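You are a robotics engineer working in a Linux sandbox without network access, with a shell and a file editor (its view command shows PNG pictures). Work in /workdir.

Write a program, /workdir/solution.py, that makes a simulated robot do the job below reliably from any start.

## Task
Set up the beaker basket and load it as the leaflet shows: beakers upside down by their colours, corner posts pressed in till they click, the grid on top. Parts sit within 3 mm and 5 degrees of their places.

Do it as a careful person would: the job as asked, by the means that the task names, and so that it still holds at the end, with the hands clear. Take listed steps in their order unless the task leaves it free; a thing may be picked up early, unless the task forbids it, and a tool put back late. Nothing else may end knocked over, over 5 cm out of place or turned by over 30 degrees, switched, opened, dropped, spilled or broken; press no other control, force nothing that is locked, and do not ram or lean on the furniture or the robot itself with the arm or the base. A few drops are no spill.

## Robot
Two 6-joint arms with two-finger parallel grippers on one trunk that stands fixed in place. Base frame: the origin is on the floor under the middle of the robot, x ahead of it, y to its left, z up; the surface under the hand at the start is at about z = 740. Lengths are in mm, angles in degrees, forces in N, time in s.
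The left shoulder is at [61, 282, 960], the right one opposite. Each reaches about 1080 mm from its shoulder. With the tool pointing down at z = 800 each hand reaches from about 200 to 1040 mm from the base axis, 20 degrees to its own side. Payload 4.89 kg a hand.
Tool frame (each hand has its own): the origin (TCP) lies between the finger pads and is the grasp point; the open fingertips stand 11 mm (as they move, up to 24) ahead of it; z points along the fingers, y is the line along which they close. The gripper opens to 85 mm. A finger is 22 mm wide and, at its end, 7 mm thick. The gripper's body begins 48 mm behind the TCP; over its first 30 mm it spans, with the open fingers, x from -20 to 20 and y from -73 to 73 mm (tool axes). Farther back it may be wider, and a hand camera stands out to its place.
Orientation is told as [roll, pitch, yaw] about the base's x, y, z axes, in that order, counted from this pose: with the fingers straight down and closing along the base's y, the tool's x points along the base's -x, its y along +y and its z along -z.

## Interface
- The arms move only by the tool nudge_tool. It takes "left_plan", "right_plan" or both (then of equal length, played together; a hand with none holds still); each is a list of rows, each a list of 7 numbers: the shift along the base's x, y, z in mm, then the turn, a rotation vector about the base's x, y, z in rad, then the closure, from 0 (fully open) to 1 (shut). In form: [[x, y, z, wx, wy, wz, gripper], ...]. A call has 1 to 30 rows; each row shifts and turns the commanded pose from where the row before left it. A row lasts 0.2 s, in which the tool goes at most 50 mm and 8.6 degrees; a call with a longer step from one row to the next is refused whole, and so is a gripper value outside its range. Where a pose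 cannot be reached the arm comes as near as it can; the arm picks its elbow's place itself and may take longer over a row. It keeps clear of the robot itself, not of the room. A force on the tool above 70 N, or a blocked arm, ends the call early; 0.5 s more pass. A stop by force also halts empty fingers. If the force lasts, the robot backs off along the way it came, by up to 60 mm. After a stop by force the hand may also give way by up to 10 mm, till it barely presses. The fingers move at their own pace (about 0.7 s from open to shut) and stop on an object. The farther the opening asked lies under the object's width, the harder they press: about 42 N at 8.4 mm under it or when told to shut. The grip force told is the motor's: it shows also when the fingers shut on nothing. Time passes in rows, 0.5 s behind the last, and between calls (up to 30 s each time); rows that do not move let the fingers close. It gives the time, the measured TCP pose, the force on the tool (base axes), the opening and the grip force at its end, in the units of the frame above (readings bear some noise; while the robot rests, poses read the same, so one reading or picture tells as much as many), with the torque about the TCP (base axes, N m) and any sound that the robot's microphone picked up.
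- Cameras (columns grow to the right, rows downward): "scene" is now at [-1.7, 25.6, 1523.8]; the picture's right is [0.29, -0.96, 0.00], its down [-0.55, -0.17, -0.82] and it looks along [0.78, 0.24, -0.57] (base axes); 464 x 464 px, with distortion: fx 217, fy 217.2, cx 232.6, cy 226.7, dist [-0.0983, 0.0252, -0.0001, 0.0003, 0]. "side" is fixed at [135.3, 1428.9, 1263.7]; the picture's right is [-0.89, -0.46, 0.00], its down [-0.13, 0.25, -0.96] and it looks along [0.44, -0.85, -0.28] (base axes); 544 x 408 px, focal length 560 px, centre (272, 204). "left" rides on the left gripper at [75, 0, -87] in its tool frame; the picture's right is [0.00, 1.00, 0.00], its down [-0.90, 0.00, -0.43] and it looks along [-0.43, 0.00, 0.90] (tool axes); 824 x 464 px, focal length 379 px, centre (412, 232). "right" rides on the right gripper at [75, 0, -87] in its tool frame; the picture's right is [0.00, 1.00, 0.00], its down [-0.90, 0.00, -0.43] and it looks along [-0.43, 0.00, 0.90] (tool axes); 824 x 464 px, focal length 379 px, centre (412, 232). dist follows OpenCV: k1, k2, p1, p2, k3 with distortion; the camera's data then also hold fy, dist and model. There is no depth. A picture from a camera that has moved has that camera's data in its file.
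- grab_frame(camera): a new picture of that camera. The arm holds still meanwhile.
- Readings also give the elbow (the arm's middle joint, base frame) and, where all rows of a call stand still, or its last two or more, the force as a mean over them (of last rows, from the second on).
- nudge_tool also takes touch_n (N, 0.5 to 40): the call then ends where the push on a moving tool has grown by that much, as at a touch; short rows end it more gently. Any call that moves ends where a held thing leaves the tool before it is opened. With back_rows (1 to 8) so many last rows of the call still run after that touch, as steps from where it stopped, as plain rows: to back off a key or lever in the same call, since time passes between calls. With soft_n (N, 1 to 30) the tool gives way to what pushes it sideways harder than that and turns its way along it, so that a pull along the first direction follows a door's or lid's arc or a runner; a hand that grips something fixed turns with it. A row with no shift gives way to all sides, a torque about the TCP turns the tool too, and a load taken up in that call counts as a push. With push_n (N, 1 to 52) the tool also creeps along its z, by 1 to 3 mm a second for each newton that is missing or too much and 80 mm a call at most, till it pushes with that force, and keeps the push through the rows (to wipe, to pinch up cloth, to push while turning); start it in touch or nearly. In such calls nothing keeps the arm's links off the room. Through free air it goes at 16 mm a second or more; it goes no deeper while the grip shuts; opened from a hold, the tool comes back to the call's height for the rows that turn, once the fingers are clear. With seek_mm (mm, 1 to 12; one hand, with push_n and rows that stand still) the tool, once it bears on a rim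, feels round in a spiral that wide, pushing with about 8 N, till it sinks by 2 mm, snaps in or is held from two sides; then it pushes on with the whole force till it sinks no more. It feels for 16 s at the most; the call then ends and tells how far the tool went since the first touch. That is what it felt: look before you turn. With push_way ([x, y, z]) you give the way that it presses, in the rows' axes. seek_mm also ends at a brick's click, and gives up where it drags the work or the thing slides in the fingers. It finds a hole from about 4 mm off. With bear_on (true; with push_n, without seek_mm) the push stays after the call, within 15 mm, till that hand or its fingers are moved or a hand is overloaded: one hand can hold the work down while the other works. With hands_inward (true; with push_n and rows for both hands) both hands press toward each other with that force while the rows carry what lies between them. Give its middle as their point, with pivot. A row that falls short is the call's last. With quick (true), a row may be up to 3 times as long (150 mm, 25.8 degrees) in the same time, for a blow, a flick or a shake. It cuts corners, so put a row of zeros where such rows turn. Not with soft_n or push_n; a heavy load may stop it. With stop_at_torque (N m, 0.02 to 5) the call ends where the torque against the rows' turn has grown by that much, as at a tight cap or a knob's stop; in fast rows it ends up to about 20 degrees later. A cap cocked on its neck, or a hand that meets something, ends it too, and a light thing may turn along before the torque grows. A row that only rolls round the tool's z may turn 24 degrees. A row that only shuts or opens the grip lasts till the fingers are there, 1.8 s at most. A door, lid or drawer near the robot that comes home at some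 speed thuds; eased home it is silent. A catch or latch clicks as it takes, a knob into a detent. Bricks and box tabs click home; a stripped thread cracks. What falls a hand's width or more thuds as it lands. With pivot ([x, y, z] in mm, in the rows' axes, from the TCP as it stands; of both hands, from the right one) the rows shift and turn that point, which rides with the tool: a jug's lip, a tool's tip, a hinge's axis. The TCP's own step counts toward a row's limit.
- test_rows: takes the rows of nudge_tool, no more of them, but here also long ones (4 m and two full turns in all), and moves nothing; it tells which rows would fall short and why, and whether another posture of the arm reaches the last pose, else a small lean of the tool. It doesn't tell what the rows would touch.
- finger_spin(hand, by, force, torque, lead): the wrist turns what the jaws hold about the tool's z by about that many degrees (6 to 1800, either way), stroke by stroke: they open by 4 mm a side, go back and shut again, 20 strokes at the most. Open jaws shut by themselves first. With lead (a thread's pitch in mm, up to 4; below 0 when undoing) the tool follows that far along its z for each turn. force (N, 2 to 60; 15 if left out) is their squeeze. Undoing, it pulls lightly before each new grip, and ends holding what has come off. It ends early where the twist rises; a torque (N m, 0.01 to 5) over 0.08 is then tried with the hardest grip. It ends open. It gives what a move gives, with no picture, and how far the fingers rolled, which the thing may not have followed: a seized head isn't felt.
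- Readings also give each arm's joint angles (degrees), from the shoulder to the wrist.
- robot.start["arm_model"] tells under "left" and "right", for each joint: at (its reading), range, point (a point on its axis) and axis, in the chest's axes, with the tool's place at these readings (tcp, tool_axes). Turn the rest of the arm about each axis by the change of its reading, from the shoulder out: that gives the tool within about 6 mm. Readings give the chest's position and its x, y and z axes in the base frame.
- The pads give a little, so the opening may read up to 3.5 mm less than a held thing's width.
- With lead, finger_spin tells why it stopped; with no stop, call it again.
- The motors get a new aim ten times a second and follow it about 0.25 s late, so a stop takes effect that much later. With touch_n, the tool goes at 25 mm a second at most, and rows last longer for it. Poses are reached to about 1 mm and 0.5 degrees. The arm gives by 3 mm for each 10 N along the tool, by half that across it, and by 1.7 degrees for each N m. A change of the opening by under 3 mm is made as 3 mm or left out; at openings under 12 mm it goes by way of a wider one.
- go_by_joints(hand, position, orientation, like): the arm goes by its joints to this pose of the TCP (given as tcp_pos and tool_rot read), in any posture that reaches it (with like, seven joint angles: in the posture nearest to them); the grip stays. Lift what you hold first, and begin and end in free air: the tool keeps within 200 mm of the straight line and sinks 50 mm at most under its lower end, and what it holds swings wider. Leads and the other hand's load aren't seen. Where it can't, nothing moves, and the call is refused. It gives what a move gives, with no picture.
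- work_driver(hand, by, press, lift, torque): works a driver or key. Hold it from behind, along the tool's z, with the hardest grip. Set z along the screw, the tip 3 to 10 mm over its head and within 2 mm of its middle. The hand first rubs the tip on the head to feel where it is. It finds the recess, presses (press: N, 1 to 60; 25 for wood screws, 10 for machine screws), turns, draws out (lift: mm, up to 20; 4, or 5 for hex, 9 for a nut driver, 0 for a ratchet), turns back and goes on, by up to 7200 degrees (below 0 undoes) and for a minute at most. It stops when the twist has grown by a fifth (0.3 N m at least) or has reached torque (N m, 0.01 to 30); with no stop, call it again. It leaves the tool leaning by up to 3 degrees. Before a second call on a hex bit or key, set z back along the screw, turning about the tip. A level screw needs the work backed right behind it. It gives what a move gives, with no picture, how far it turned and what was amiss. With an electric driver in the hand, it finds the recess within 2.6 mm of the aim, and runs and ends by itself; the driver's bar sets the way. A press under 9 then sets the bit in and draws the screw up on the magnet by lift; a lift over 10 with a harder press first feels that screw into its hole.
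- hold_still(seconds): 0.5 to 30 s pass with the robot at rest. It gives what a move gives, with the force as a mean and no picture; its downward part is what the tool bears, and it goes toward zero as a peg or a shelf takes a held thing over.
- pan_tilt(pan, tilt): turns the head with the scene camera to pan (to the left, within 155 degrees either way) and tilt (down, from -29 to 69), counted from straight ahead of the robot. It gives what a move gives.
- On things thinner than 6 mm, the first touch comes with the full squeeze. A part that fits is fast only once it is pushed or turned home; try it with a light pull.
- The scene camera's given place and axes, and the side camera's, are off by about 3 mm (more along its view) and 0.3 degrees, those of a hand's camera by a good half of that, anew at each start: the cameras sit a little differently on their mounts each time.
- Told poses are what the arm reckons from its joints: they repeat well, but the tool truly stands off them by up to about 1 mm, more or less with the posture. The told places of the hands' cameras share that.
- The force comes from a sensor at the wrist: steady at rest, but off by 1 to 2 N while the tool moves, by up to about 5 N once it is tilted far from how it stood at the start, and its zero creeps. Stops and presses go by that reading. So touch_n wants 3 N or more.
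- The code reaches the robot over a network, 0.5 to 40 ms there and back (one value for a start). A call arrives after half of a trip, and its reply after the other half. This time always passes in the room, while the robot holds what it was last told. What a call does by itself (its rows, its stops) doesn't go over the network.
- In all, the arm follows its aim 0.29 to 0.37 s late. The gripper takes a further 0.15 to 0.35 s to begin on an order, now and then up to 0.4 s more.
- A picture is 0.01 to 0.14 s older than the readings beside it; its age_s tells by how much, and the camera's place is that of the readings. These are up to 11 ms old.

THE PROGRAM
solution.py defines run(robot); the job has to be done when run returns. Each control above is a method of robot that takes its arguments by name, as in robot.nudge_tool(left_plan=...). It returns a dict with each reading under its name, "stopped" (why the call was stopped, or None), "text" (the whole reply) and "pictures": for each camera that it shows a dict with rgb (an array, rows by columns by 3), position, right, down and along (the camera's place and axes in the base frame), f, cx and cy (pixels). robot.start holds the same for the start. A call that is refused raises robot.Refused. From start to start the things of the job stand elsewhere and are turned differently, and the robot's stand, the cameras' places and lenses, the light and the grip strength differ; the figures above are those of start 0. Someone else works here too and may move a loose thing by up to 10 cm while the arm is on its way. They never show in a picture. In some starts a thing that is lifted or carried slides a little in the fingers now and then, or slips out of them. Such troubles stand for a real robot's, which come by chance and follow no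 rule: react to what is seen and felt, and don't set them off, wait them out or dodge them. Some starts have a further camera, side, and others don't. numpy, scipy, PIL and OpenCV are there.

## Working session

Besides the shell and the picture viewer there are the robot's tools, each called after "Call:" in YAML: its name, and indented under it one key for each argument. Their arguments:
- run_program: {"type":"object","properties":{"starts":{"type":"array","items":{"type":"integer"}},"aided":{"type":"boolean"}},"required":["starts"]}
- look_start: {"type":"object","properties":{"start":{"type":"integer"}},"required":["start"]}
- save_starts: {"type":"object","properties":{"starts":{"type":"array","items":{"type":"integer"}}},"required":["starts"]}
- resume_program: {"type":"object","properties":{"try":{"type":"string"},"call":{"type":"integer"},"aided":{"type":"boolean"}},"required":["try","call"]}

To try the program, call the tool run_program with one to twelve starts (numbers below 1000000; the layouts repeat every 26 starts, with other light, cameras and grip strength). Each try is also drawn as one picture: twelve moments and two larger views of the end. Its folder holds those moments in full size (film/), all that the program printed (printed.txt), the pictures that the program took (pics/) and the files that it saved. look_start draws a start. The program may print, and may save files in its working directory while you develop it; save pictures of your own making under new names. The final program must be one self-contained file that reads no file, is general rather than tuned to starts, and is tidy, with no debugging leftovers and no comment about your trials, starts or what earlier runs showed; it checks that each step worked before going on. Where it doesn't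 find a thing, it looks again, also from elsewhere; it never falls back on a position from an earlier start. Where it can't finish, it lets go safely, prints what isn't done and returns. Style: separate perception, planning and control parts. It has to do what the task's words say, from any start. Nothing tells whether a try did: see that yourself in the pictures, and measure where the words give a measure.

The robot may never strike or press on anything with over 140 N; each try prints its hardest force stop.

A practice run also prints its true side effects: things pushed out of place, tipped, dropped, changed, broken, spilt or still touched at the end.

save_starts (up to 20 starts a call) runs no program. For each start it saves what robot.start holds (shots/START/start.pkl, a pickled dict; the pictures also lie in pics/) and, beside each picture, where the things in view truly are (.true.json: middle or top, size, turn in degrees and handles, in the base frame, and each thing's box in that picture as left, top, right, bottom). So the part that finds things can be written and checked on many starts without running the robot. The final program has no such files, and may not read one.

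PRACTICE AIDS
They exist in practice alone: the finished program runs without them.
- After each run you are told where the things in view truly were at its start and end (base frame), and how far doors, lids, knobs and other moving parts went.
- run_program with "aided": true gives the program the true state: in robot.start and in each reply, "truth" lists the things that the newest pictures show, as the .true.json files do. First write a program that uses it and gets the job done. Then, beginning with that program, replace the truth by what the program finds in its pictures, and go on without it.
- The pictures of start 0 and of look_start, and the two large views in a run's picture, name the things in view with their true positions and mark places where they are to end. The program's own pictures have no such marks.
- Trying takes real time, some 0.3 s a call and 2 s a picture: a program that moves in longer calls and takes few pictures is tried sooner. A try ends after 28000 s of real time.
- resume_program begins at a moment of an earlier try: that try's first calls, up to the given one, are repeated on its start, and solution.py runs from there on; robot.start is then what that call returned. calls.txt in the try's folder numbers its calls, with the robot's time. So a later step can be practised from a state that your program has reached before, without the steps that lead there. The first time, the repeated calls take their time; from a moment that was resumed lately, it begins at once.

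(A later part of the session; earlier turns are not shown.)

```bash
cd /workdir; cat dev/src/60_job*; cat dev/tail.py; cat dev/build.sh dev/ed.py
```

```text
# ======================================================================================
# The job
# ======================================================================================

PART_COUNTS = {LONG_DIVIDER: 1, GRID: 1, BEAKERS["red"]: 4, BEAKERS["blue"]: 2, SHORT_DIVIDER: 2, POST: 4}
SURVEYS = {"right": [(620, -380, 0), (620, -120, 0), (800, -50, 18), (800, -300, 18)],
           "left": [(620, 560, 0), (620, 290, 0), (620, 20, 0), (790, 130, 22), (790, 480, 22)]}
CALIBRATION_VIEWS = {"left": [(-105, 10, 260), (-50, 0, 280), (0, 25, 300), (0, 0, 230), (50, 0, 280), (105, 10, 260)],
                     "right": [(-40, 10, 300), (0, 25, 420), (40, 10, 300)]}
SEARCH_YAWS = (0, 35, -35)
PRE_GRASP = 42.0
ENGAGED = {"divider": RIM - FLOOR, "beaker": RIM - FLOOR, "post": 16.0, "grid": 17.0}    # how deep parts go in
PRESS_FORCES = (20, 35, 50, 52)
MAX_TROUBLES, MAX_MOVES = 16, 70


@dataclass(eq=False)
class Load:
    """A part in a hand; the thing's pose still tells where it was taken from."""
    side: str
    thing: Thing
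    grasp: Grasp


class Job:
    def __init__(self, robot):
        readings = dict(robot.start)
        self.hands = {side: Hand(robot, side, readings) for side in SIDES}
        self.world = World()
        self.planner = Planner(self.world)
        self.steps = []              # the leaflet's steps, each a list of seats
        self.load = None
        self.busy_at = None          # where a part was last handled
        self.moves = 0

    # ---- Getting about and looking ----

    def load_balls(self, side):
        if self.load is None or self.load.side != side:
            return None
        return carried(part_balls(self.load.thing.kind), self.load.grasp.hold)

    def occupied_by(self, side):
        """Balls that cover an arm and what it carries."""
        hand, load = self.hands[side], self.load_balls(side)
        return hand.balls() if load is None else np.vstack([hand.balls(), carried(load, hand.tool)])

    def travel(self, side, goal, opening=None):
        hand, load = self.hands[side], self.load_balls(side)
        widest = max(hand.width, opening or 0)
        path = self.planner.route(side, hand.aim, goal, widest, load, self.occupied_by(OTHER[side]))
        if path is None:
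            raise Trouble(f"no clear way for the {side} hand")
        if opening is not None:
            hand.opening = opening
        hand.follow(path, 42.0 if load is None else 30.0)

    def park(self, side):
        if distance(self.hands[side].aim, PARKED[side]) > 10:
            self.travel(side, PARKED[side])

    def go(self, side, goal, opening=None):
        self.park(OTHER[side])
        self.travel(side, goal, opening)

    def look(self, side):
        return self.hands[side].look(self.hands[OTHER[side]])

    def look_at(self, side, target, angles, ignore=()):
        """Views of a point, one for each (yaw, lean, distance) from which it can be seen."""
        views = []
        for angle in angles:
            tool = self.planner.vantage(side, target, sightings(*angle), ignore)
            if tool is not None:
                self.go(side, tool, FULL_OPENING)
                views.append(self.look(side))
        return views

    def overview(self, yaw):
        views = {side: [] for side in SURVEYS}
        for side, stations in SURVEYS.items():
            for x, y, lean in stations:
                tool = pose_of((x, y, 1040 - lean), tool_rotation(yaw, lean))
                if solve_joints(side, tool) is not None:
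                    self.go(side, tool, FULL_OPENING)
                    views[side].append(self.look(side))
        return views

    # ---- Keeping track of things ----

    def take_stock(self, attempt):
        """Finds the basket, reads the leaflet, calibrates the cameras and finds the parts."""
        world = self.world
        world.things = []
        views = self.overview(SEARCH_YAWS[attempt % 3])
        for side in SIDES:
            balance_colours(self.hands[side].camera, views[side])
        everything = views["left"] + views["right"]
        world.table = find_table(everything)
        world.things = detect(world, BASKET, everything if attempt else views["left"], WORK_AREA, 1)
        if not world.things:
            raise Trouble("the basket was not found")
        colours = self.study_leaflet()
        self.calibrate_cameras()
        world.things += detect(world, BARE_BOARD, everything, WORK_AREA, 2)
        self.refresh(everything, WORK_AREA)
        identify_boards(world)
        self.steps = [[Seat(LONG_DIVIDER, pose_of((0, 0, FLOOR)))],
                      [Seat(SHORT_DIVIDER, pose_of((x, 0, FLOOR), turn(Z, 90))) for x in CROSS_SLOTS],
                      [Seat(BEAKERS[colour], pose_of((*cell, FLOOR))) for cell, colour in zip(CELLS, colours)],
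                      [Seat(POST, pose_of((*socket, RIM - POST_FOOT))) for socket in SOCKETS],
                      [Seat(GRID, pose_of((0, 0, RIM - POST_FOOT + POST_SHOULDER)))]]

    def study_leaflet(self):
        """Finds the leaflet and returns the colour that it gives to each cell."""
        for aside, angle in ((0, (0, 35, 420)), (150, (20, 35, 460)), (-150, (-10, 35, 460))):
            views = self.look_at("left", self.world.basket.middle + (230, aside, 70), [angle])
            leaflet = find_leaflet(views) if views else None
            colours = leaflet and read_leaflet(leaflet, views[0])
            if colours:
                self.world.things.append(leaflet)
                return colours
        raise Trouble("the leaflet could not be read")

    def calibrate_cameras(self):
        basket = self.world.basket
        for side in SIDES:
            views = self.look_at(side, apply(basket.pose, (0, 0, RIM)), CALIBRATION_VIEWS[side], [basket])
            pose = calibrate(self.hands[side].camera, views, basket.pose, basket_known=side != SIDES[0])
            if pose is None:
                raise Trouble("the views of the basket do not agree")
            basket.pose = levelled(pose)

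    def refresh(self, views, area):
        """Brings the loose parts within an area up to date with new views."""
        world = self.world
        for thing in world.loose(PART_COUNTS):
            if is_within(area, thing.middle) and sum(in_sight(world, thing, view) > 0.6 for view in views) >= 2:
                seen = examine(world, thing.kind, thing.pose, views, [thing])
                thing.pose, thing.quality = seen.pose, seen.quality
                if seen.quality < SURE:
                    world.things.remove(thing)
                    anew = detect(world, thing.kind, views, area_around(thing.middle, 60), 1)
                    best = max([thing] + anew, key=quality_of)
                    thing.pose, thing.quality = best.pose, best.quality
                    (world.things if best.quality >= PLAUSIBLE else world.doubted).append(thing)
        for kind in PART_COUNTS:
            if self.lacking(kind):
                world.things += detect(world, kind, views, area, self.lacking(kind))

    def lacking(self, kind):
        return PART_COUNTS[kind] - len(self.world.of_kind(kind))

    def look_around(self, point):
        side = "left" if point[1] > 30 else "right"
        point = np.array([*point[:2], TABLE_Z + 20])
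        views = self.look_at(side, point, [(-70, 5, 320), (0, 20, 340), (0, -10, 340), (70, 5, 320)], self.world.things)
        self.refresh(views, area_around(point, 170))

    def search(self, kinds):
        """Looks about, from one place after another, until all parts of these kinds are accounted for."""
        def whole_table(yaw):
            self.refresh(sum(self.overview(yaw).values(), []), WORK_AREA)

        places = sorted(self.world.boards, key=lambda board: board.kind is GRID_BOARD) + [self.world.basket]
        looks = ([(whole_table, SEARCH_YAWS[0])] + [(self.look_around, place.middle) for place in places]
                 + [(whole_table, yaw) for yaw in SEARCH_YAWS[1:]])
        for look, where in looks:
            if any(self.lacking(kind) for kind in kinds):
                look(where)

    def locate(self, side, thing):
        """Looks closely at a thing and its neighbours; tells whether it is surely there."""
        reach = 190 + 0.7 * thing.kind.radius
        for angles in ([(-50, 5, reach), (50, 5, reach)], [(75, 0, reach + 70), (0, 20, reach + 70), (-75, 0, reach + 70)]):
            middle, thing.quality = thing.middle, 0.0
            self.refresh(self.look_at(side, middle, angles, [thing]), area_around(middle, 130))
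            if thing not in self.world.things:
                return False
            if thing.quality >= SURE:
                return True
        return thing.quality >= PLAUSIBLE

    def track_basket(self, views):
        """Updates the basket's pose; tells whether the views show it."""
        world, basket = self.world, self.world.basket
        seen = examine(world, BASKET, basket.pose, views, [basket])
        if seen.quality < SURE:
            seen = max([seen] + detect(World(), BASKET, views, area_around(basket.middle, 130), 1), key=quality_of)
        if seen.quality >= PLAUSIBLE:
            world.move_basket(seen.pose)
        basket.quality = seen.quality
        return seen.quality >= PLAUSIBLE

    def inspect(self, seats):
        """Looks at the basket from several sides and reopens those of the seats whose parts do not sit right."""
        world = self.world
        views = self.look_at("left", world.basket.middle, [(-70, 0, 300), (0, 10, 300), (70, 0, 300)], world.things)
        if not self.track_basket(views):
            raise Trouble("the basket cannot be made out")
        for seat in seats:
            seen = seat.part and not seat.clicked and misplaced(world, seat.part, views)
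            if seen:
                world.things.remove(seat.part)
                world.things += [seen] * (seen.quality >= PLAUSIBLE)
                seat.part = None

    # ---- Moving parts ----

    def reach_for(self, side, thing, grasp, stance):
        """Grips a thing; tells whether it was still there when the hand arrived."""
        hand, above = self.hands[side], backed_off(stance.tool, PRE_GRASP)
        clear = shifted(above, Z * (stance.lift - PRE_GRASP))
        self.busy_at = thing.middle
        self.go(side, clear, stance.opening)
        hand.follow([above])
        if not is_still_there(self.world, thing, self.look(side)):
            hand.follow([clear])
            return False
        if hand.feel(stance.tool, 6, 4) and distance(hand.tool, stance.tool) > 3:
            raise Trouble(f"the fingers met something on their way to the {thing.kind.name}")
        hand.set_opening(grasp.width - grasp.squeeze)
        return True

    def lift(self, height):
        hand = self.hands[self.load.side]
        top = shifted(hand.aim, Z * height)
        hand.follow([shifted(hand.aim, Z * 20)], 10)
        hand.follow([top], 30)

    def watch(self):
        """Views of the carried part from its own hand and, from the side, from the other hand."""
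        load = self.load
        hand, other = self.hands[load.side], OTHER[load.side]
        target = apply(hand.tool @ load.grasp.hold, load.thing.kind.middle) - Z * 25
        occupied = self.occupied_by(load.side)
        swept = np.vstack([occupied - (0, 0, drop, 0) for drop in (0, 50, 100)])
        tool = self.planner.vantage(other, target, sightings_along(other, target, hand.tool[:3, 1]), other_arm=swept)
        views = []
        if tool is not None:
            self.travel(other, tool, FULL_OPENING)
            views.append(self.look(other))
        return [self.look(load.side)] + views

    def line_up(self, move):
        """Measures the basket and how the part sits in the fingers; returns the stance that puts it in its place."""
        hand, load = self.hands[move.side], self.load
        views = self.watch()
        if not load.grasp.fits(hand.width):
            raise Trouble(f"the {load.thing.kind.name} slipped out of the fingers")
        if move.seat:
            if not self.track_basket(views):
                raise Trouble("the basket is not where it was")
            views[1:] = [registered(view, self.world.basket.pose) for view in views[1:]]
        for view in views[1:]:
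            load.grasp = replace(load.grasp, hold=measure_hold(load.thing.kind, hand.tool, load.grasp.hold, view))
        goal = self.world.basket.pose @ move.seat.pose if move.seat else move.place.tool @ move.grasp.hold
        stance = self.planner.stance(move.side, load.thing.kind, goal, load.grasp, (), move.place.lift, hand.tool)
        if stance is None:
            raise Trouble(f"there is no room for the hand with the {load.thing.kind.name}")
        return stance

    def lower(self, stance, engaged):
        """Brings the carried part down from above the stance; tells whether it went all the way."""
        hand, above = self.hands[self.load.side], shifted(stance.tool, Z * stance.lift)
        if distance(hand.aim, above) > 15 or turn_between(hand.aim, above) > 15:
            self.go(hand.side, above)
        hand.follow([above, shifted(stance.tool, Z * (engaged + 7))], 25)
        hand.feel(shifted(stance.tool, -Z * 2.5), 5, 2.4)
        return hand.tool[2, 3] - stance.tool[2, 3] < 4.5

    def release(self, stance):
        hand, load = self.hands[self.load.side], self.load
        load.thing.pose = stance.tool @ load.grasp.hold
        self.world.things.append(load.thing)
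        self.load = None
        hand.set_opening(stance.opening)
        hand.follow([shifted(hand.aim, Z * stance.lift)], 25)

    def put(self, move):
        hand, thing = self.hands[move.side], move.thing
        self.go(move.side, shifted(move.place.tool, Z * move.place.lift))
        hand.sounds.clear()
        for aside in (0.0, 0.0, 1.3, -1.3):
            stance = self.line_up(move)
            if distance(hand.aim, shifted(stance.tool, Z * stance.lift)) > 15:
                self.go(move.side, shifted(stance.tool, Z * stance.lift))
                stance = self.line_up(move)
            stance.tool = shifted(stance.tool, np.cross(stance.tool[:3, 1], Z) * aside)
            if self.lower(stance, ENGAGED[thing.kind.form] if move.seat else 0.0):
                self.release(stance)
                return
            hand.follow([shifted(stance.tool, Z * stance.lift)], 15)
        raise Trouble(f"the {thing.kind.name} does not go into its place")

    def press_home(self, seat):
        """Takes a post that stands in its socket by the tip and presses on its shoulder until it clicks."""
        post = seat.part
        stances = self.planner.stances(POST, post.pose, [post], itertools.product(SIDES, PRESS_GRASPS))
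        if not stances:
            raise Trouble("a corner post cannot be reached from above")
        (side, grasp), stance = min(stances.items(), key=lambda item: item[0][1].cost + item[1].cost)
        hand = self.hands[side]
        hand.sounds.clear()
        if not self.reach_for(side, post, grasp, stance):
            raise Trouble("a corner post does not stand where its socket was")
        if not grasp.fits(hand.width):
            seat.part, post.placed, post.pose = None, False, end_for_end(post.pose)
            raise Trouble("a corner post does not stand with its thin end up")
        for force in PRESS_FORCES:
            if not hand.heard_click():
                hand.press(force)
        seat.clicked = hand.heard_click()
        hand.let_go(stance.opening)
        hand.follow([shifted(stance.tool, Z * stance.lift)], 25)
        if not seat.clicked:
            raise Trouble("a corner post did not click")

    def fill_one(self, seats):
        """Moves one part to one of the empty seats, or a stage nearer to it."""
        kinds = {seat.kind for seat in seats}
        self.search(kinds)
        move = self.planner.transfer(self.world.loose(kinds), seats)
        if move is None:
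            raise Trouble(f"no {seats[0].kind.form} was found that can be taken")
        if not self.locate(move.side, move.thing):
            return
        move = self.planner.transfer([move.thing], [seat for seat in seats if seat.kind is move.thing.kind])
        if move is None or not self.reach_for(move.side, move.thing, move.grasp, move.pick):
            return
        if not move.grasp.fits(self.hands[move.side].width):
            raise Trouble(f"the {move.thing.kind.name} is not between the fingers")
        self.world.things.remove(move.thing)
        self.load = Load(move.side, move.thing, move.grasp)
        self.lift(move.pick.lift)
        self.put(move)
        if move.seat:
            move.thing.pose, move.thing.placed = self.world.basket.pose @ move.seat.pose, True
            move.seat.part, move.seat.clicked = move.thing, move.thing.kind is POST and self.hands[move.side].heard_click()
            views = [self.look(side) for side in SIDES]
            if not self.track_basket(views) or misplaced(self.world, move.thing, views):
                self.inspect([move.seat])

    def free_hands(self):
        """Puts back what is still carried, lets go and raises both hands clear of everything."""
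        if self.load is not None:
            hand = self.hands[self.load.side]
            self.busy_at = hand.tool[:3, 3]
            if self.load.grasp.fits(hand.width):
                self.put_back()
            self.load = None
        for hand in self.hands.values():
            if hand.opening < max(hand.width - 2, 12):
                hand.let_go(min(hand.width + 14, FULL_OPENING))
            short = self.planner.travel_height(()) + 30 - hand.aim[2, 3]
            if short > 0:
                hand.follow([shifted(hand.aim, Z * short)], 15)

    def put_back(self):
        load = self.load
        stances = self.planner.stances(load.thing.kind, load.thing.pose, (), [(load.side, load.grasp)])
        hand = self.hands[load.side]
        try:
            for stance in stances.values():
                hand.follow([shifted(hand.aim, Z * max(1.0, stance.tool[2, 3] + stance.lift - hand.aim[2, 3]))], 15)
                self.lower(stance, 20.0)
                self.release(stance)
        finally:
            if self.load is not None:
                self.load = None
                if load.grasp.fits(hand.width):
                    hand.feel(shifted(hand.aim, Z * (TABLE_Z + 25 - hand.aim[2, 3])), 5, 4)
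                hand.set_opening(load.grasp.opening)

    # ---- The whole of it ----

    def open_step(self):
        return next((seats for seats in self.steps if not all(seat.done for seat in seats)), None)

    def seats_in_sight(self):
        """The seats that can be checked: beakers hide the dividers, and the grid hides everything."""
        seats = sum(self.steps, [])
        for form in ("beaker", "grid"):
            if any(seat.part for seat in seats if seat.kind.form == form):
                seats = list(itertools.dropwhile(lambda seat: seat.kind.form != form, seats))
        return seats

    def work(self, attempt):
        self.free_hands()
        if self.steps:
            self.inspect(self.seats_in_sight())
            if self.busy_at is not None:
                self.look_around(self.busy_at)
        else:
            self.take_stock(attempt)
        while (seats := self.open_step()) and self.moves < MAX_MOVES:
            self.moves += 1
            unpressed = [seat for seat in seats if seat.part and not seat.done]
            if unpressed:
                self.press_home(unpressed[0])
            else:
                self.fill_one([seat for seat in seats if seat.part is None])
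            if all(seat.done for seat in seats):
                self.inspect(self.seats_in_sight())

    def carry_out(self):
        for attempt in range(MAX_TROUBLES):
            try:
                self.work(attempt)
                break
            except Trouble as trouble:
                print(f"Trouble: {trouble}.")
        try:
            self.free_hands()
            for side in sorted(SIDES, key=lambda side: -self.hands[side].aim[2, 3]):
                self.park(side)
        except Trouble as trouble:
            print(f"The hands could not be drawn back: {trouble}.")
        undone = [seat.kind.name for seats in self.steps for seat in seats if not seat.done]
        if undone or not self.steps:
            print("Not done: " + (", ".join(undone) or "no part is in the basket") + ".")
        else:
            print("The basket is set up and loaded.")


def run(robot):
    Job(robot).carry_out()


# ---------------- development only ----------------
import pickle, traceback, time
np.set_printoptions(precision=1,suppress=True,linewidth=200)
class Spy:
    def __init__(s,robot):
        s.r=robot; s.start=robot.start; s.Refused=robot.Refused; s.n=0; s.truth=robot.start.get('truth',[]); s.last=robot.start
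    def __getattr__(s,name):
        f=getattr(s.r,name)
        def call(**kw):
            s.n+=1; r=f(**kw); s.truth=r.get('truth',s.truth)
            if name!='grab_frame':
                s.last=r
                extra=[l for l in r['text'].split('\n') if not l.startswith(('left_','right_','time_s','chest','head','left joints','right joints')) and 'changed by as much' not in l]
                if extra: print('   #',s.n,extra)
            return r
        return call
def true_err(spy,kind,pose):
    name={'beaker':'juice beaker','basket':'beaker basket'}.get(kind.form,kind.name)
    c=apply(pose,{'basket':(0,0,32),'grid':(0,0,13.5)}.get(kind.form,kind.middle))
    ts=[t for t in spy.truth if t['name']==name]
    if not ts: return str(c)
    t=min(ts,key=lambda t:np.linalg.norm(t['centre']-c))
    a=0 if kind.round else wrap(2*(t['yaw']-heading(pose[:3,0])))/2
    return '(true-est %.1f %.1f %.1f y%.1f t%.1f)'%(*(t['centre']-c),a,t['tilt']-angle_between(pose[:3,2],Z))
def run(robot):
    spy=Spy(robot); job=Job(spy); notes=[]; G=globals()
    def after(owner,name,log):
        f=owner[name] if isinstance(owner,dict) else getattr(owner,name)
        def g(*a,**k):
            r=f(*a,**k); t=log(r,*a)
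            if t: print(spy.n,name,t)
            return r
        owner.__setitem__(name,g) if isinstance(owner,dict) else setattr(owner,name,g)
    E=lambda t:'%s q%.2f %s'%(t.kind.name,t.quality,true_err(spy,t.kind,t.pose))
    def state(h,other=None):
        return dict(n=spy.n,side=h.side,tool=h.tool,width=h.width,corr=h.camera.correction,cast=h.camera.cast,truth=spy.truth,table=job.world.table,balls=other and other.balls(),other=other and (other.tool,other.width),
            world=[(t.kind.name,t.pose,t.placed) for t in job.world.things],load=job.load and (job.load.side,job.load.thing.kind.name,job.load.grasp.hold,job.hands[job.load.side].tool))
    after(Hand,'look',lambda r,h,o:notes.append(state(h,o)))
    after(Job,'take_stock',lambda r,j,a:' '.join('%s%.2f'%(t.kind.name[:2],t.quality) for t in j.world.things))
    after(Job,'locate',lambda r,j,s,t:'%s %s %s'%(s,r,E(t)))
    after(Job,'track_basket',lambda r,j,v:'%d %s'%(len(v),E(j.world.basket)))
    after(Job,'look_around',lambda r,j,p:'%s lacking %s'%(p,[k.name for k in PART_COUNTS if j.lacking(k)]))
    last={}
    after(G,'rated',lambda r,*a:last.update(t=r))
    after(G,'examine',lambda r,*a:last.update(e=r))
    after(G,'is_still_there',lambda r,w,t,v:'%s d%.1f %s'%(r,mismatch(t.kind,t.pose,last['t'].pose)[0],E(last['t'])))
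    after(G,'measure_hold',lambda r,k,tool,hold,v:'%d %s slid %.1f %.1f q%.2f %s'%(2,k.name,*mismatch(k,r,hold),last['t'].quality,true_err(spy,k,tool@r)))
    after(G,'examine_level',lambda r,*a:last.update(l=r))
    after(G,'misplaced',lambda r,w,p,v:(r or len(v)==2) and '%s d%.1f a%.1f %s free q%.2f'%(bool(r),*mismatch(p.kind,p.pose,(r or last['l']).pose),E(r or last['l']),last['e'].quality))
    def low(r,j,st,e):
        h=j.hands[j.load.side]; return '%s %s %s lean %.0f %s'%(r,h.side,h.tool[:3,3]-st.tool[:3,3],angle_between(h.tool[:3,2],-Z),true_err(spy,j.load.thing.kind,h.tool@j.load.grasp.hold))
    after(Job,'lower',low)
    after(Hand,'press',lambda r,h,f:'%d %s F%s w%s'%(f,h.tool[:3,3],h.reading('ft_force'),h.width))
    after(Planner,'transfer',lambda r,p,th,se:'NONE' if r is None else 'RELAY %s to %s'%(r.thing.middle,r.place.tool[:3,3]) if r.seat is None else '')
    try: job.carry_out()
    except Exception: print(traceback.format_exc())
    pickle.dump(notes+[state(job.hands['left'])],open('notes.pkl','wb'))
    print(' '*3000+'cpu',round(time.process_time()))
#!/bin/bash
cd /workdir; cat dev/src/*.py > solution.py; [ "$1" = dev ] && cat dev/tail.py >> solution.py; python3 -c "import solution" ; rm -rf __pycache__
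def sub(f,a,b):
    import glob
    f=glob.glob('/workdir/dev/src/%s*.py'%f)[0] if f[0].isdigit() else f
    s=open(f).read(); assert s.count(a)==1,(f,a,s.count(a)); open(f,'w').write(s.replace(a,b))
def subdef(f,name,new):
    """replace a whole def/class block"""
    import glob,re
    f=glob.glob('/workdir/dev/src/%s*.py'%f)[0] if f[0].isdigit() else f
    L=open(f).read().split('\n'); idx=[i for i,l in enumerate(L) if re.match(r'\s*(def|class) %s\b'%name,l)]; assert len(idx)==1,(name,idx)
    i=idx[0]; ind=len(L[i])-len(L[i].lstrip()); j=i+1
    while j<len(L) and (not L[j].strip() or len(L[j])-len(L[j].lstrip())>ind): j+=1
    while not L[j-1].strip(): j-=1
    open(f,'w').write('\n'.join(L[:i]+new.strip('\n').split('\n')+L[j:]))
```

```bash
cd /workdir; cat dev/off.py dev/rep.py dev/v_at.py dev/t_post.py; ls runs | tail -40
```

```text
import sys,glob,time; sys.path.insert(0,'/workdir/dev')
from util import datasets,dataset
for f in sorted(glob.glob('/workdir/dev/src/[0-6]*.py')): exec(compile(open(f).read(),f,'exec'))
np.set_printoptions(precision=2,suppress=True,linewidth=200)
def views_of(f):
    data,T=dataset(f); cams={s:Camera() for s in SIDES}; V=[]
    for tag,s,tool,w,p in data:
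        v=View(p,cams[s],[(tool,w)],np.zeros((0,4))); v.tag=tag; v.side=s; V.append(v)
    for s in SIDES: balance_colours(cams[s],[v for v in V if v.side==s and v.tag=='survey'])
    return V,cams,T
def overlay(v,things,k=1,crop=None,sharp=False):
    im=cv2.resize(v.rgb[:,:,::-1],None,fx=k,fy=k,interpolation=cv2.INTER_CUBIC)
    for kind,pose in things:
        pts=(top_edges(kind,pose,v) if sharp else outline(kind,pose,v))[0]
        if kind.form=='leaflet': pts=kind.filled
        for p in v.project(apply(pose,pts))[0]:
            if abs(p).max()<3000: cv2.circle(im,tuple(np.round((p+.5)*k-.5).astype(int).tolist()),0 if kind.form!='leaflet' else 2,(255,0,255))
    return im
import util,pickle,os
CAM_R=np.array([[0,1,0],[-0.9026,0,-0.4305],[-0.4305,0,0.9026]]).T
KINDS={k.name:k for k in [BASKET,POST,GRID,LEAFLET,LONG_DIVIDER,SHORT_DIVIDER,BEAKER_BOARD,GRID_BOARD,*BEAKERS.values()]}
def pic_view(path,cam,width=85):
    p=util.load(path); R=np.array([p[k] for k in('right','down','along')]).T
    tool=pose_of(p['position'],Rotation.from_matrix(R).as_matrix())@inverse(pose_of((75,0,-87),Rotation.from_matrix(CAM_R).as_matrix()))
    return View(p,cam,[(tool,width)],np.zeros((0,4)))
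def world_of(note):
    w=World(); w.things=[Thing(KINDS[k],p,placed=pl) for k,p,pl in note['world']]; return w
def survey_of(run):
    N=pickle.load(open(run+'/notes.pkl','rb')); N=N['notes'] if isinstance(N,dict) else N
    fs=[f for f in sorted(glob.glob(run+'/pics/*.png')) if '/000_' not in f]; cams={s:Camera() for s in SIDES}
    V=[]
    for f in fs[:19]:
        s='left' if 'left' in f[-10:] else 'right'; v=pic_view(f,cams[s]); v.side=s; v.file=f; V.append(v)
    w=world_of(N[0]); S=V[:9]
    for s in SIDES:
        balance_colours(cams[s],[v for v in S if v.side==s])
    if os.path.exists(run+'/cal.pkl'): 
        for s,c in pickle.load(open(run+'/cal.pkl','rb')).items(): cams[s].correction=c
    else:
        for s in SIDES: calibrate(cams[s],[v for v in V[10:] if v.side==s],w.basket.pose,True)
        pickle.dump({s:cams[s].correction for s in SIDES},open(run+'/cal.pkl','wb'))
    w.table=find_table(S)
    return V,w,N[0]['truth']
def pic_of_call(run):
    ns=[int(l.split()[0]) for l in open(run+'/calls.txt') if 'grab_frame' in l]
    return dict(zip(ns,[f for f in sorted(glob.glob(run+'/pics/*.png'),key=lambda f:int(os.path.basename(f).split('_')[0])) if '/000_' not in f]))
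def note_view(run,n):
    cam=Camera(); cam.correction=n['corr']; cam.cast=n['cast']
    return View(util.load(pic_of_call(run)[n['n']]),cam,n['tool'],n['width'])
KINDS['board']=BARE_BOARD
def notes_of(run): return pickle.load(open(run+'/notes.pkl','rb'))
def view_of(run,n,P=None):
    cam=Camera(); cam.correction=n['corr']; cam.cast=n['cast']
    v=View(util.load((P or pic_of_call(run))[n['n']]),cam,[(n['tool'],n['width'])]+([n['other']] if 'other' in n else [(n['load'][3],{'post':18,'divider':4,'grid':12,'beaker':46}[KINDS[n['load'][1]].form])] if n['load'] else []),n['balls']); v.n=n['n']; return v
def views_before(run,call,count):
    N=[n for n in notes_of(run)[:-1] if n['n']<=call][-count:]; P=pic_of_call(run)
    w=world_of(N[-1]); w.table=N[-1]['table']
    return [view_of(run,n,P) for n in N],w,N[-1]
def crop_on(v,things,point,half=60,k=4,sharp=False):
    im=overlay(v,things,k,sharp=sharp); c=(v.project(point)[0]*k).astype(int); h=half*k
    im=cv2.copyMakeBorder(im,h,h,h,h,cv2.BORDER_CONSTANT); c=np.clip(c,0,[im.shape[1]-2*h-1,im.shape[0]-2*h-1])
    return im[c[1]:c[1]+2*h,c[0]:c[0]+2*h]
def cut(im,c,h):
    M=np.float32([[1,0,h-c[0]],[0,1,h-c[1]]]); return cv2.warpAffine(im,M,(2*h,2*h),flags=cv2.INTER_NEAREST)
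def show_match(w,v,kind,pose,ignore=(),k=4,h=200,extra=()):
    u=w.unhidden(v,kind,pose,ignore); im=overlay(v,[(kind,pose),*extra],k)
    for q in match_edges(kind,pose,u,2.0).targets: cv2.circle(im,tuple(np.round((q+.5)*k-.5).astype(int).tolist()),2,(0,255,0))
    return cut(im,v.project(apply(pose,kind.middle))[0]*k,h)
def seats_of(w,kind):
    S={POST:[pose_of((*s,RIM-POST_FOOT)) for s in SOCKETS],LONG_DIVIDER:[pose_of((0,0,FLOOR))],SHORT_DIVIDER:[pose_of((x,0,FLOOR),turn(Z,90)) for x in CROSS_SLOTS],GRID:[pose_of((0,0,99))],
       BEAKERS['red']:[pose_of((*c,FLOOR)) for c in CELLS if c[0]],BEAKERS['blue']:[pose_of((*c,FLOOR)) for c in CELLS if not c[0]]}[kind]
    return [Seat(kind,p) for p in S if not any(t.placed and t.kind is kind and distance(t.pose,w.basket.pose@p)<10 for t in w.things)]
def gname(g):
    t=inverse(g.hold); return 'lean%.0f tip%s w%.0f'%(np.degrees(np.arctan2(t[0,2],-t[2,2])),np.round(apply(t,(0,0,fingertip(g.width)))[::2]),g.width)
import sys,pickle,glob,re,itertools,numpy as np
def judge(T):
    b=[t for t in T if t['name']=='beaker basket']
    if not b: return 'no basket in view'
    b=b[0]; a=np.radians(b['yaw']); R=np.array([[np.cos(a),np.sin(a),0],[-np.sin(a),np.cos(a),0],[0,0,1]])
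    S={'long divider':[(0,0,4)],'short divider':[(-38,0,4),(38,0,4)],'juice beaker':[(x,y,18) for x in(-76,0,76) for y in(-38,38)],'corner post':[(x,y,50) for x in(-123,123) for y in(-85,85)],'hold-down grid':[(0,0,80.5)]}
    o=[]
    for k,ps in S.items():
        L=[R@(np.array(t['centre'])-b['centre']) for t in T if t['name']==k]
        o.append('%s %.1f'%(k.split()[0][:5],max(min([np.linalg.norm(l-p) for l in L]+[999]) for p in ps)))
    return ' '.join(o)
for run in sorted(glob.glob('/workdir/runs/%s*'%sys.argv[1]),key=lambda r:int(r.split('start')[1])):
    L=open(run+'/printed.txt').read().split('\n')
    try: N=pickle.load(open(run+'/notes.pkl','rb')); j=judge(N[-2]['truth'])
    except Exception as e: j=''
    print('==',run[-12:],j,'|',[l for l in L if l.startswith(('Not done','The basket'))])
    if len(sys.argv)>2: continue
    keep=[re.sub(r'\s+',' ',l)[:150] for l in L if re.search(r"Trouble|Traceback|Error|misplaced True|NONE|lower False|there False|locate \w+ False|thud|stopped(?!.*touch)|slid [1-9]|could not",l)]
    out=[];seen={}
    for l in keep:
        k=re.sub(r'[-\d. ]+',' ',l); seen[k]=seen.get(k,0)+1
        if seen[k]<=2: out.append((k,l))
    for k,l in out: print('   ',l,'x%d'%seen[k] if seen[k]>2 else '')
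exec(open('/workdir/dev/off.py').read())
# run:call_lo:call_hi:x:y:z[:halfwidth mm]  -> best views of that point
row=[]; per=int(os.environ.get('PER',3))
for arg in sys.argv[1:]:
    a=arg.split(':'); run='/workdir/runs/'+a[0]; lo,hi=int(a[1]),int(a[2]); p=np.array(a[3:6],float); hw=float(a[6]) if len(a)>6 else 60
    P=pic_of_call(run); C=[]
    for n in notes_of(run)[:-1]:
        if lo<=n['n']<=hi:
            v=view_of(run,n,P)
            if v.sees(p+lattice((-hw/2,hw/2),(-hw/2,hw/2),(0,)))>0.7: C.append((v.scale_at(p),v,n))
    C=sorted(C,key=lambda c:-c[0])[:per]
    for s,v,n in C:
        k=min(6,220/(hw*s)); w=world_of(n)
        im=overlay(v,[(t.kind,t.pose) for t in w.things if t.kind.form not in('leaflet',)]+[(Kind('x','x','teal',t.kind.solids[1:],t.kind.filled,t.kind.empty,[]),t.pose) for t in w.boards if len(t.kind.solids)>1],k)
        im=cut(im,v.project(p)[0]*k,220); cv2.putText(im,'%s %d'%(a[0][-2:],v.n),(5,20),0,.6,(0,255,255),2); row.append(im)
row+=[row[0]*0]*(-len(row)%3)
cv2.imwrite('/tmp/a.png',np.vstack([np.hstack(row[i:i+3]) for i in range(0,len(row),3)]))
exec(open('/workdir/dev/off.py').read())
for r in sys.argv[1:]:
    run='/workdir/runs/'+r; P=pic_of_call(run); N=notes_of(run)[:-1]
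    n0=next(n for n in N if len(n['world'])>8); w=world_of(n0); w.table=n0['table']; w.things=[t for t in w.things if t.kind is not POST]
    last={s:[n for n in N if n['side']==s][-1] for s in SIDES}
    V=[view_of(run,dict(n,corr=last[n['side']]['corr'],cast=last[n['side']]['cast']),P) for n in N[:9]]
    T=[t['centre'] for n in N[:9] for t in n['truth'] if t['name']=='corner post']
    PLAUSIBLE=0.15
    F=detect(w,POST,V,WORK_AREA,6); d=[min(np.linalg.norm(f.middle-t) for t in T) for f in F]
    print(r[-2:],'true',['%.2f/%.1f'%(f.quality,e) for f,e in zip(F,d) if e<12],'false',['%.2f'%f.quality for f,e in zip(F,d) if e>=12],flush=True)
    if os.environ.get('SHOW'):
        row=[]
        for f,e in zip(F,d):
            if e>=12 and f.quality>0.4:
                U=sorted([w.uncluttered(v) for v in V],key=lambda v:-v.sees(apply(f.pose,POST.filled))*v.scale_at(f.middle)); print(f.middle,f.pose[:3,2],[round(v.sees(apply(f.pose,POST.filled)),1) for v in U])
                row.append(np.vstack([show_match(w,v,POST,f.pose,k=2,h=100) for v in U[:2]]))
        if row: cv2.imwrite('/tmp/f_%s.png'%r[-2:],np.hstack(row))
006_start0
006_start1
007_start28
007_start29
007_start33
007_start34
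007_start35
007_start36
007_start37
007_start40
007_start42
007_start47
008_start0
009_start0
010_start52
010_start53
010_start54
010_start55
010_start56
010_start57
010_start58
010_start59
010_start60
010_start61
011_start52
011_start61
012_start52
012_start53
013_start54
013_start55
013_start56
013_start57
013_start58
013_start59
013_start60
013_start61
013_start62
013_start63
013_start64
013_start65
```

View /workdir/start0/pics/000_side.png

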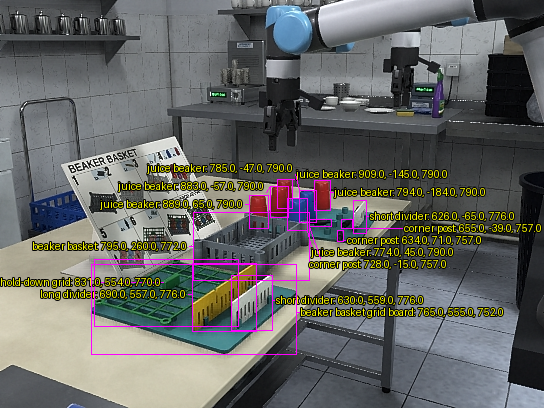

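```bash
cd /workdir; python3 dev/rep.py 013; cat dev/list.txt | cut -c1-260 | head -30
```

```text
== /013_start54 long 1.0 short 1.1 juice 0.9 corne 1.6 hold- 0.5 | ['The basket is set up and loaded.']
    354 is_still_there False d0.0 corner post q0.00 (true-est -9.2 78.9 0.1 y0.0 t-0.0) 
    359 locate right False corner post q0.00 (true-est -9.2 78.9 0.1 y0.0 t-0.0) 
    374 measure_hold 2 corner post slid 1.1 1.3 q0.99 (true-est -0.4 1.3 -0.9 y0.0 t-1.4) 
== /013_start55 long 1.0 short 0.0 juice 1.0 corne 170.0 hold- 317.9 | ['Not done: corner post, hold-down grid.']
    203 measure_hold 2 red beaker slid 1.8 0.6 q1.04 (true-est -0.1 -0.6 0.8 y0.0 t0.3) 
    273 is_still_there False d1.7 corner post q0.44 (true-est -1.7 0.8 1.0 y0.0 t-0.0) 
    284 locate left False corner post q0.48 (true-est -0.3 -0.1 1.0 y0.0 t-0.0) 
    936 transfer NONE x16
    Trouble: no post was found that can be taken. x16
    1036 transfer NONE x16
    Trouble: no post was found that can be taken. x16
== /013_start56 long 0.0 short 0.0 juice 1.0 corne 0.0 hold- 1.1 | ['The basket is set up and loaded.']
     # 52 ['stopped in row 4 (left hand): the held thing left the tool; the commanded pose is now the measured one'] 
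    Trouble: the part slipped out of the fingers. 
    134 measure_hold 2 short divider slid 3.9 3.7 q0.33 (true-est -0.1 0.8 0.2 y0.4 t0.5) 
    221 is_still_there False d0.0 red beaker q0.00 (true-est -77.8 16.7 0.5 y0.0 t-0.0) 
    226 locate right False red beaker q0.00 (true-est -6.8 91.7 -0.5 y0.0 t-0.0) 
    Trouble: the corner post is not between the fingers. x10
    Trouble: the corner post is not between the fingers. x10
     # 588 ['stopped in row 22 (right hand): the held thing left the tool; the commanded pose is now the measured one'] 
    Trouble: the part slipped out of the fingers. 
== /013_start57 long 0.0 short 1.0 juice 1.0 corne 169.6 hold- 371.9 | ['Not done: corner post, hold-down grid.']
    63 misplaced True d3.2 a0.3 long divider q1.24 (true-est 2.4 -0.1 -0.2 y0.2 t-0.0) free q1.25 
    222 is_still_there False d0.0 red beaker q0.00 (true-est -90.0 3.9 -0.5 y0.0 t-0.0) 
    227 locate left False red beaker q0.00 (true-est -90.0 3.9 -0.5 y0.0 t-0.0) 
    334 transfer NONE x15
    Trouble: the corner post is not between the fingers. 
    Trouble: the corner post is not between the fingers. 
    493 transfer NONE x15
    Trouble: no post was found that can be taken. x14
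    Trouble: no post was found that can be taken. x14
== /013_start58 long 1.0 short 1.3 juice 1.5 corne 1.3 hold- 1.1 | ['The basket is set up and loaded.']
     # 53 ['stopped in row 5 (left hand): the held thing left the tool; the commanded pose is now the measured one'] 
    Trouble: the part slipped out of the fingers. x4
     # 78 ['stopped in row 4 (left hand): the held thing left the tool; the commanded pose is now the measured one'] 
    Trouble: the part slipped out of the fingers. x4
     # 387 ['stopped in row 4 (right hand): the held thing left the tool; the commanded pose is now the measured one'] 
     # 470 ['heard: thud', 'stopped in row 6 (left hand): the held thing left the tool; the commanded pose is now the measured one'] 
    501 measure_hold 2 corner post slid 1.7 0.1 q1.04 (true-est 0.0 0.4 -2.4 y0.0 t0.9) 
    541 measure_hold 2 hold-down grid slid 2.3 0.2 q0.94 (true-est -0.3 0.9 -0.9 y0.2 t-0.2) 
== /013_start59 long 1.0 short 1.3 juice 1.0 corne 1.0 hold- 1.1 | ['The basket is set up and loaded.']
    365 measure_hold 2 corner post slid 4.3 1.0 q0.12 (true-est 0.0 -1.9 -0.0 y0.0 t-0.1) 
    417 measure_hold 2 corner post slid 4.4 0.2 q0.11 (true-est 1.2 -0.3 -0.2 y0.0 t-0.7) 
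== /013_start60 long 285.6 short 319.6 juice 292.1 corne 388.2 hold- 315.6 | ['Not done: long divider, short divider, short divider, red beaker, red beaker, blue beaker, blue beaker, red beaker, red beaker, corner post, corner post, corner post, corner post, hold-down grid.']
     # 54 ['heard: thud', 'stopped in row 7 (left hand): the held thing left the tool; the commanded pose is now the measured one'] 
    Trouble: the part slipped out of the fingers. 
    69 transfer NONE x15
    Trouble: no divider was found that can be taken. x15
    83 transfer NONE x15
    Trouble: no divider was found that can be taken. x15
== /013_start61 long 0.0 short 1.4 juice 1.4 corne 0.7 hold- 1.1 | ['The basket is set up and loaded.']
    58 measure_hold 2 long divider slid 2.0 0.1 q1.08 (true-est 0.3 1.1 0.2 y-0.0 t-0.1) 
    180 measure_hold 2 red beaker slid 5.4 0.4 q0.73 (true-est 0.5 0.6 -1.2 y0.0 t-0.5) 
    224 measure_hold 2 red beaker slid 3.0 0.1 q0.74 (true-est -0.3 0.0 0.2 y0.0 t-0.3) 
    359 measure_hold 2 corner post slid 2.4 0.4 q0.61 (true-est 0.5 0.1 -0.6 y0.0 t-0.4) 
    410 measure_hold 2 corner post slid 1.9 2.2 q0.60 (true-est -0.5 0.8 -0.9 y0.0 t-0.3) 
     # 444 ['stopped in row 4 (left hand): the held thing left the tool; the commanded pose is now the measured one'] 
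    Trouble: the part slipped out of the fingers. 
== /013_start62 long 1.0 short 1.4 juice 1.4 corne 169.0 hold- 350.1 | ['Not done: corner post, hold-down grid.']
    149 is_still_there False d0.0 blue beaker q0.00 (true-est 7.7 60.8 -0.5 y0.0 t-0.0) 
    383 transfer NONE x16
    Trouble: no post was found that can be taken. x16
    397 transfer NONE x16
    Trouble: no post was found that can be taken. x16
== /013_start63 long 0.0 short 0.6 juice 1.7 corne 1.1 hold- 1.1 | ['The basket is set up and loaded.']
    107 measure_hold 2 short divider slid 2.0 0.4 q0.97 (true-est -0.8 0.4 -0.7 y0.1 t-0.6) 
== /013_start64 long 0.0 short 1.4 juice 1.1 corne 0.8 hold- 1.1 | ['The basket is set up and loaded.']
    173 is_still_there False d0.0 blue beaker q0.00 (true-est 31.0 -42.3 -0.5 y0.0 t-0.0) 
    284 measure_hold 2 corner post slid 1.5 0.5 q0.42 (true-est -0.4 -0.4 0.2 y0.0 t-0.3) 
    Trouble: the corner post is not between the fingers. x6
    Trouble: the corner post is not between the fingers. x6
    478 measure_hold 2 corner post slid 4.1 2.3 q0.09 (true-est -3.5 -0.1 -0.4 y0.0 t0.5) 
== /013_start65 long 1.0 short 1.4 juice 1.4 corne 1.4 hold- 1.5 | ['The basket is set up and loaded.']
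    58 measure_hold 2 long divider slid 1.7 0.4 q1.05 (true-est 0.1 1.1 -0.0 y0.3 t0.3) 
    86 measure_hold 2 short divider slid 3.0 3.8 q0.65 (true-est -0.4 -0.2 -0.1 y0.3 t0.2) 
     # 104 ['stopped in row 4 (left hand): the held thing left the tool; the commanded pose is now the measured one'] 
    Trouble: the part slipped out of the fingers. 
    Trouble: the corner post is not between the fingers. 
    361 measure_hold 2 corner post slid 5.4 0.9 q0.17 (true-est -0.7 0.3 0.2 y0.0 t-0.0) 
    383 lower False right [-0.2 0. 4.7] lean 36 (true-est 0.2 1.1 -3.7 y0.0 t-0.2) 
    389 lower False right [0.1 0.2 4.8] lean 36 (true-est 0.1 0.8 -3.9 y0.0 t0.7) 
    393 measure_hold 2 corner post slid 1.9 0.8 q0.50 (true-est 0.5 1.4 -2.0 y0.0 t0.0) 
== 0 [699.3, 288.5, 1036.4] [542.9, -139.2, 1096.3] [16.9, 35.0] [-0.1, -0.1, 960.0] ['scene', 'right', 'left', 'side']
    beaker basket [795.0, 260.0, 772.0] [270.0, 194.0, 64.0] -90.0 0 [740.0, 804.0] 
    beaker basket grid board [765.0, 555.0, 752.0] [280.0, 330.0, 24.0] -91.0 0 [740.0, 764.0] 
    corner post [634.0, 71.0, 757.0] [18.0, 18.0, 68.0] 19.0 90 [746.0, 767.0] 
    corner post [655.0, -39.0, 757.0] [18.0, 18.0, 68.0] -2.0 90 [746.0, 767.0] 
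    corner post [667.0, -177.0, 757.0] [18.0, 18.0, 68.0] 12.0 90 [746.0, 767.0] 
    corner post [728.0, -15.0, 757.0] [18.0, 18.0, 68.0] -51.0 90 [746.0, 767.0] 
    hold-down grid [831.0, 554.0, 770.0] [267.0, 191.0, 27.0] -91.0 0 [757.0, 784.0] 
    juice beaker [774.0, 45.0, 790.0] [58.0, 58.0, 85.0] -83.0 0 [748.0, 833.0] 
    juice beaker [785.0, -47.0, 790.0] [58.0, 58.0, 85.0] -83.0 0 [748.0, 833.0] 
    juice beaker [794.0, -184.0, 790.0] [58.0, 58.0, 85.0] 31.0 0 [748.0, 833.0] 
    juice beaker [883.0, -57.0, 790.0] [58.0, 58.0, 85.0] -69.0 0 [748.0, 833.0] 
    juice beaker [889.0, 65.0, 790.0] [58.0, 58.0, 85.0] -6.0 0 [748.0, 833.0] 
    juice beaker [909.0, -145.0, 790.0] [58.0, 58.0, 85.0] -103.0 0 [748.0, 833.0] 
    long divider [690.0, 557.0, 776.0] [222.0, 4.0, 56.0] -91.0 0 [748.0, 804.0] 
    short divider [626.0, -65.0, 776.0] [146.0, 4.0, 56.0] -83.0 0 [748.0, 804.0] 
    short divider [630.0, 559.0, 776.0] [146.0, 4.0, 56.0] -91.0 0 [748.0, 804.0] 
== 1 [681.8, 391.5, 1032.3] [550.5, -103.9, 1096.9] [17.6, 46.8] [0.1, 0.0, 960.1] ['scene', 'right', 'left', 'side']
    beaker basket [809.0, 300.0, 772.0] [270.0, 194.0, 64.0] 13.0 0 [740.0, 804.0] 
    beaker basket grid board [825.0, 599.0, 752.0] [280.0, 330.0, 24.0] -90.0 0 [740.0, 764.0] 
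    corner post [631.0, -98.0, 750.0]  54.0 96 [735.0, 766.0] 
    corner post [726.0, 60.0, 757.0]  -56.0 90 [746.0, 769.0] 
    corner post [726.0, 121.0, 757.0]  -55.0 90 [746.0, 767.0] 
    corner post [753.0, -2.0, 757.0]  60.0 90 [746.0, 767.0] 
    hold-down grid [891.0, 599.0, 770.0] [267.0, 191.0, 27.0] -90.0 0 [757.0, 784.0] 
    juice beaker [801.0, -93.0, 790.0]  -103.0 0 [748.0, 833.0] 
    juice beaker [845.0, 5.0, 790.0]  -90.0 0 [748.0, 833.0] 
    juice beaker [845.0, 97.0, 790.0]  -90.0 0 [748.0, 833.0] 
    juice beaker [931.0, -101.0, 790.0]  -81.0 0 [748.0, 833.0] 
    juice beaker [937.0, 5.0, 790.0]  -90.0 0 [748.0, 833.0] 
```

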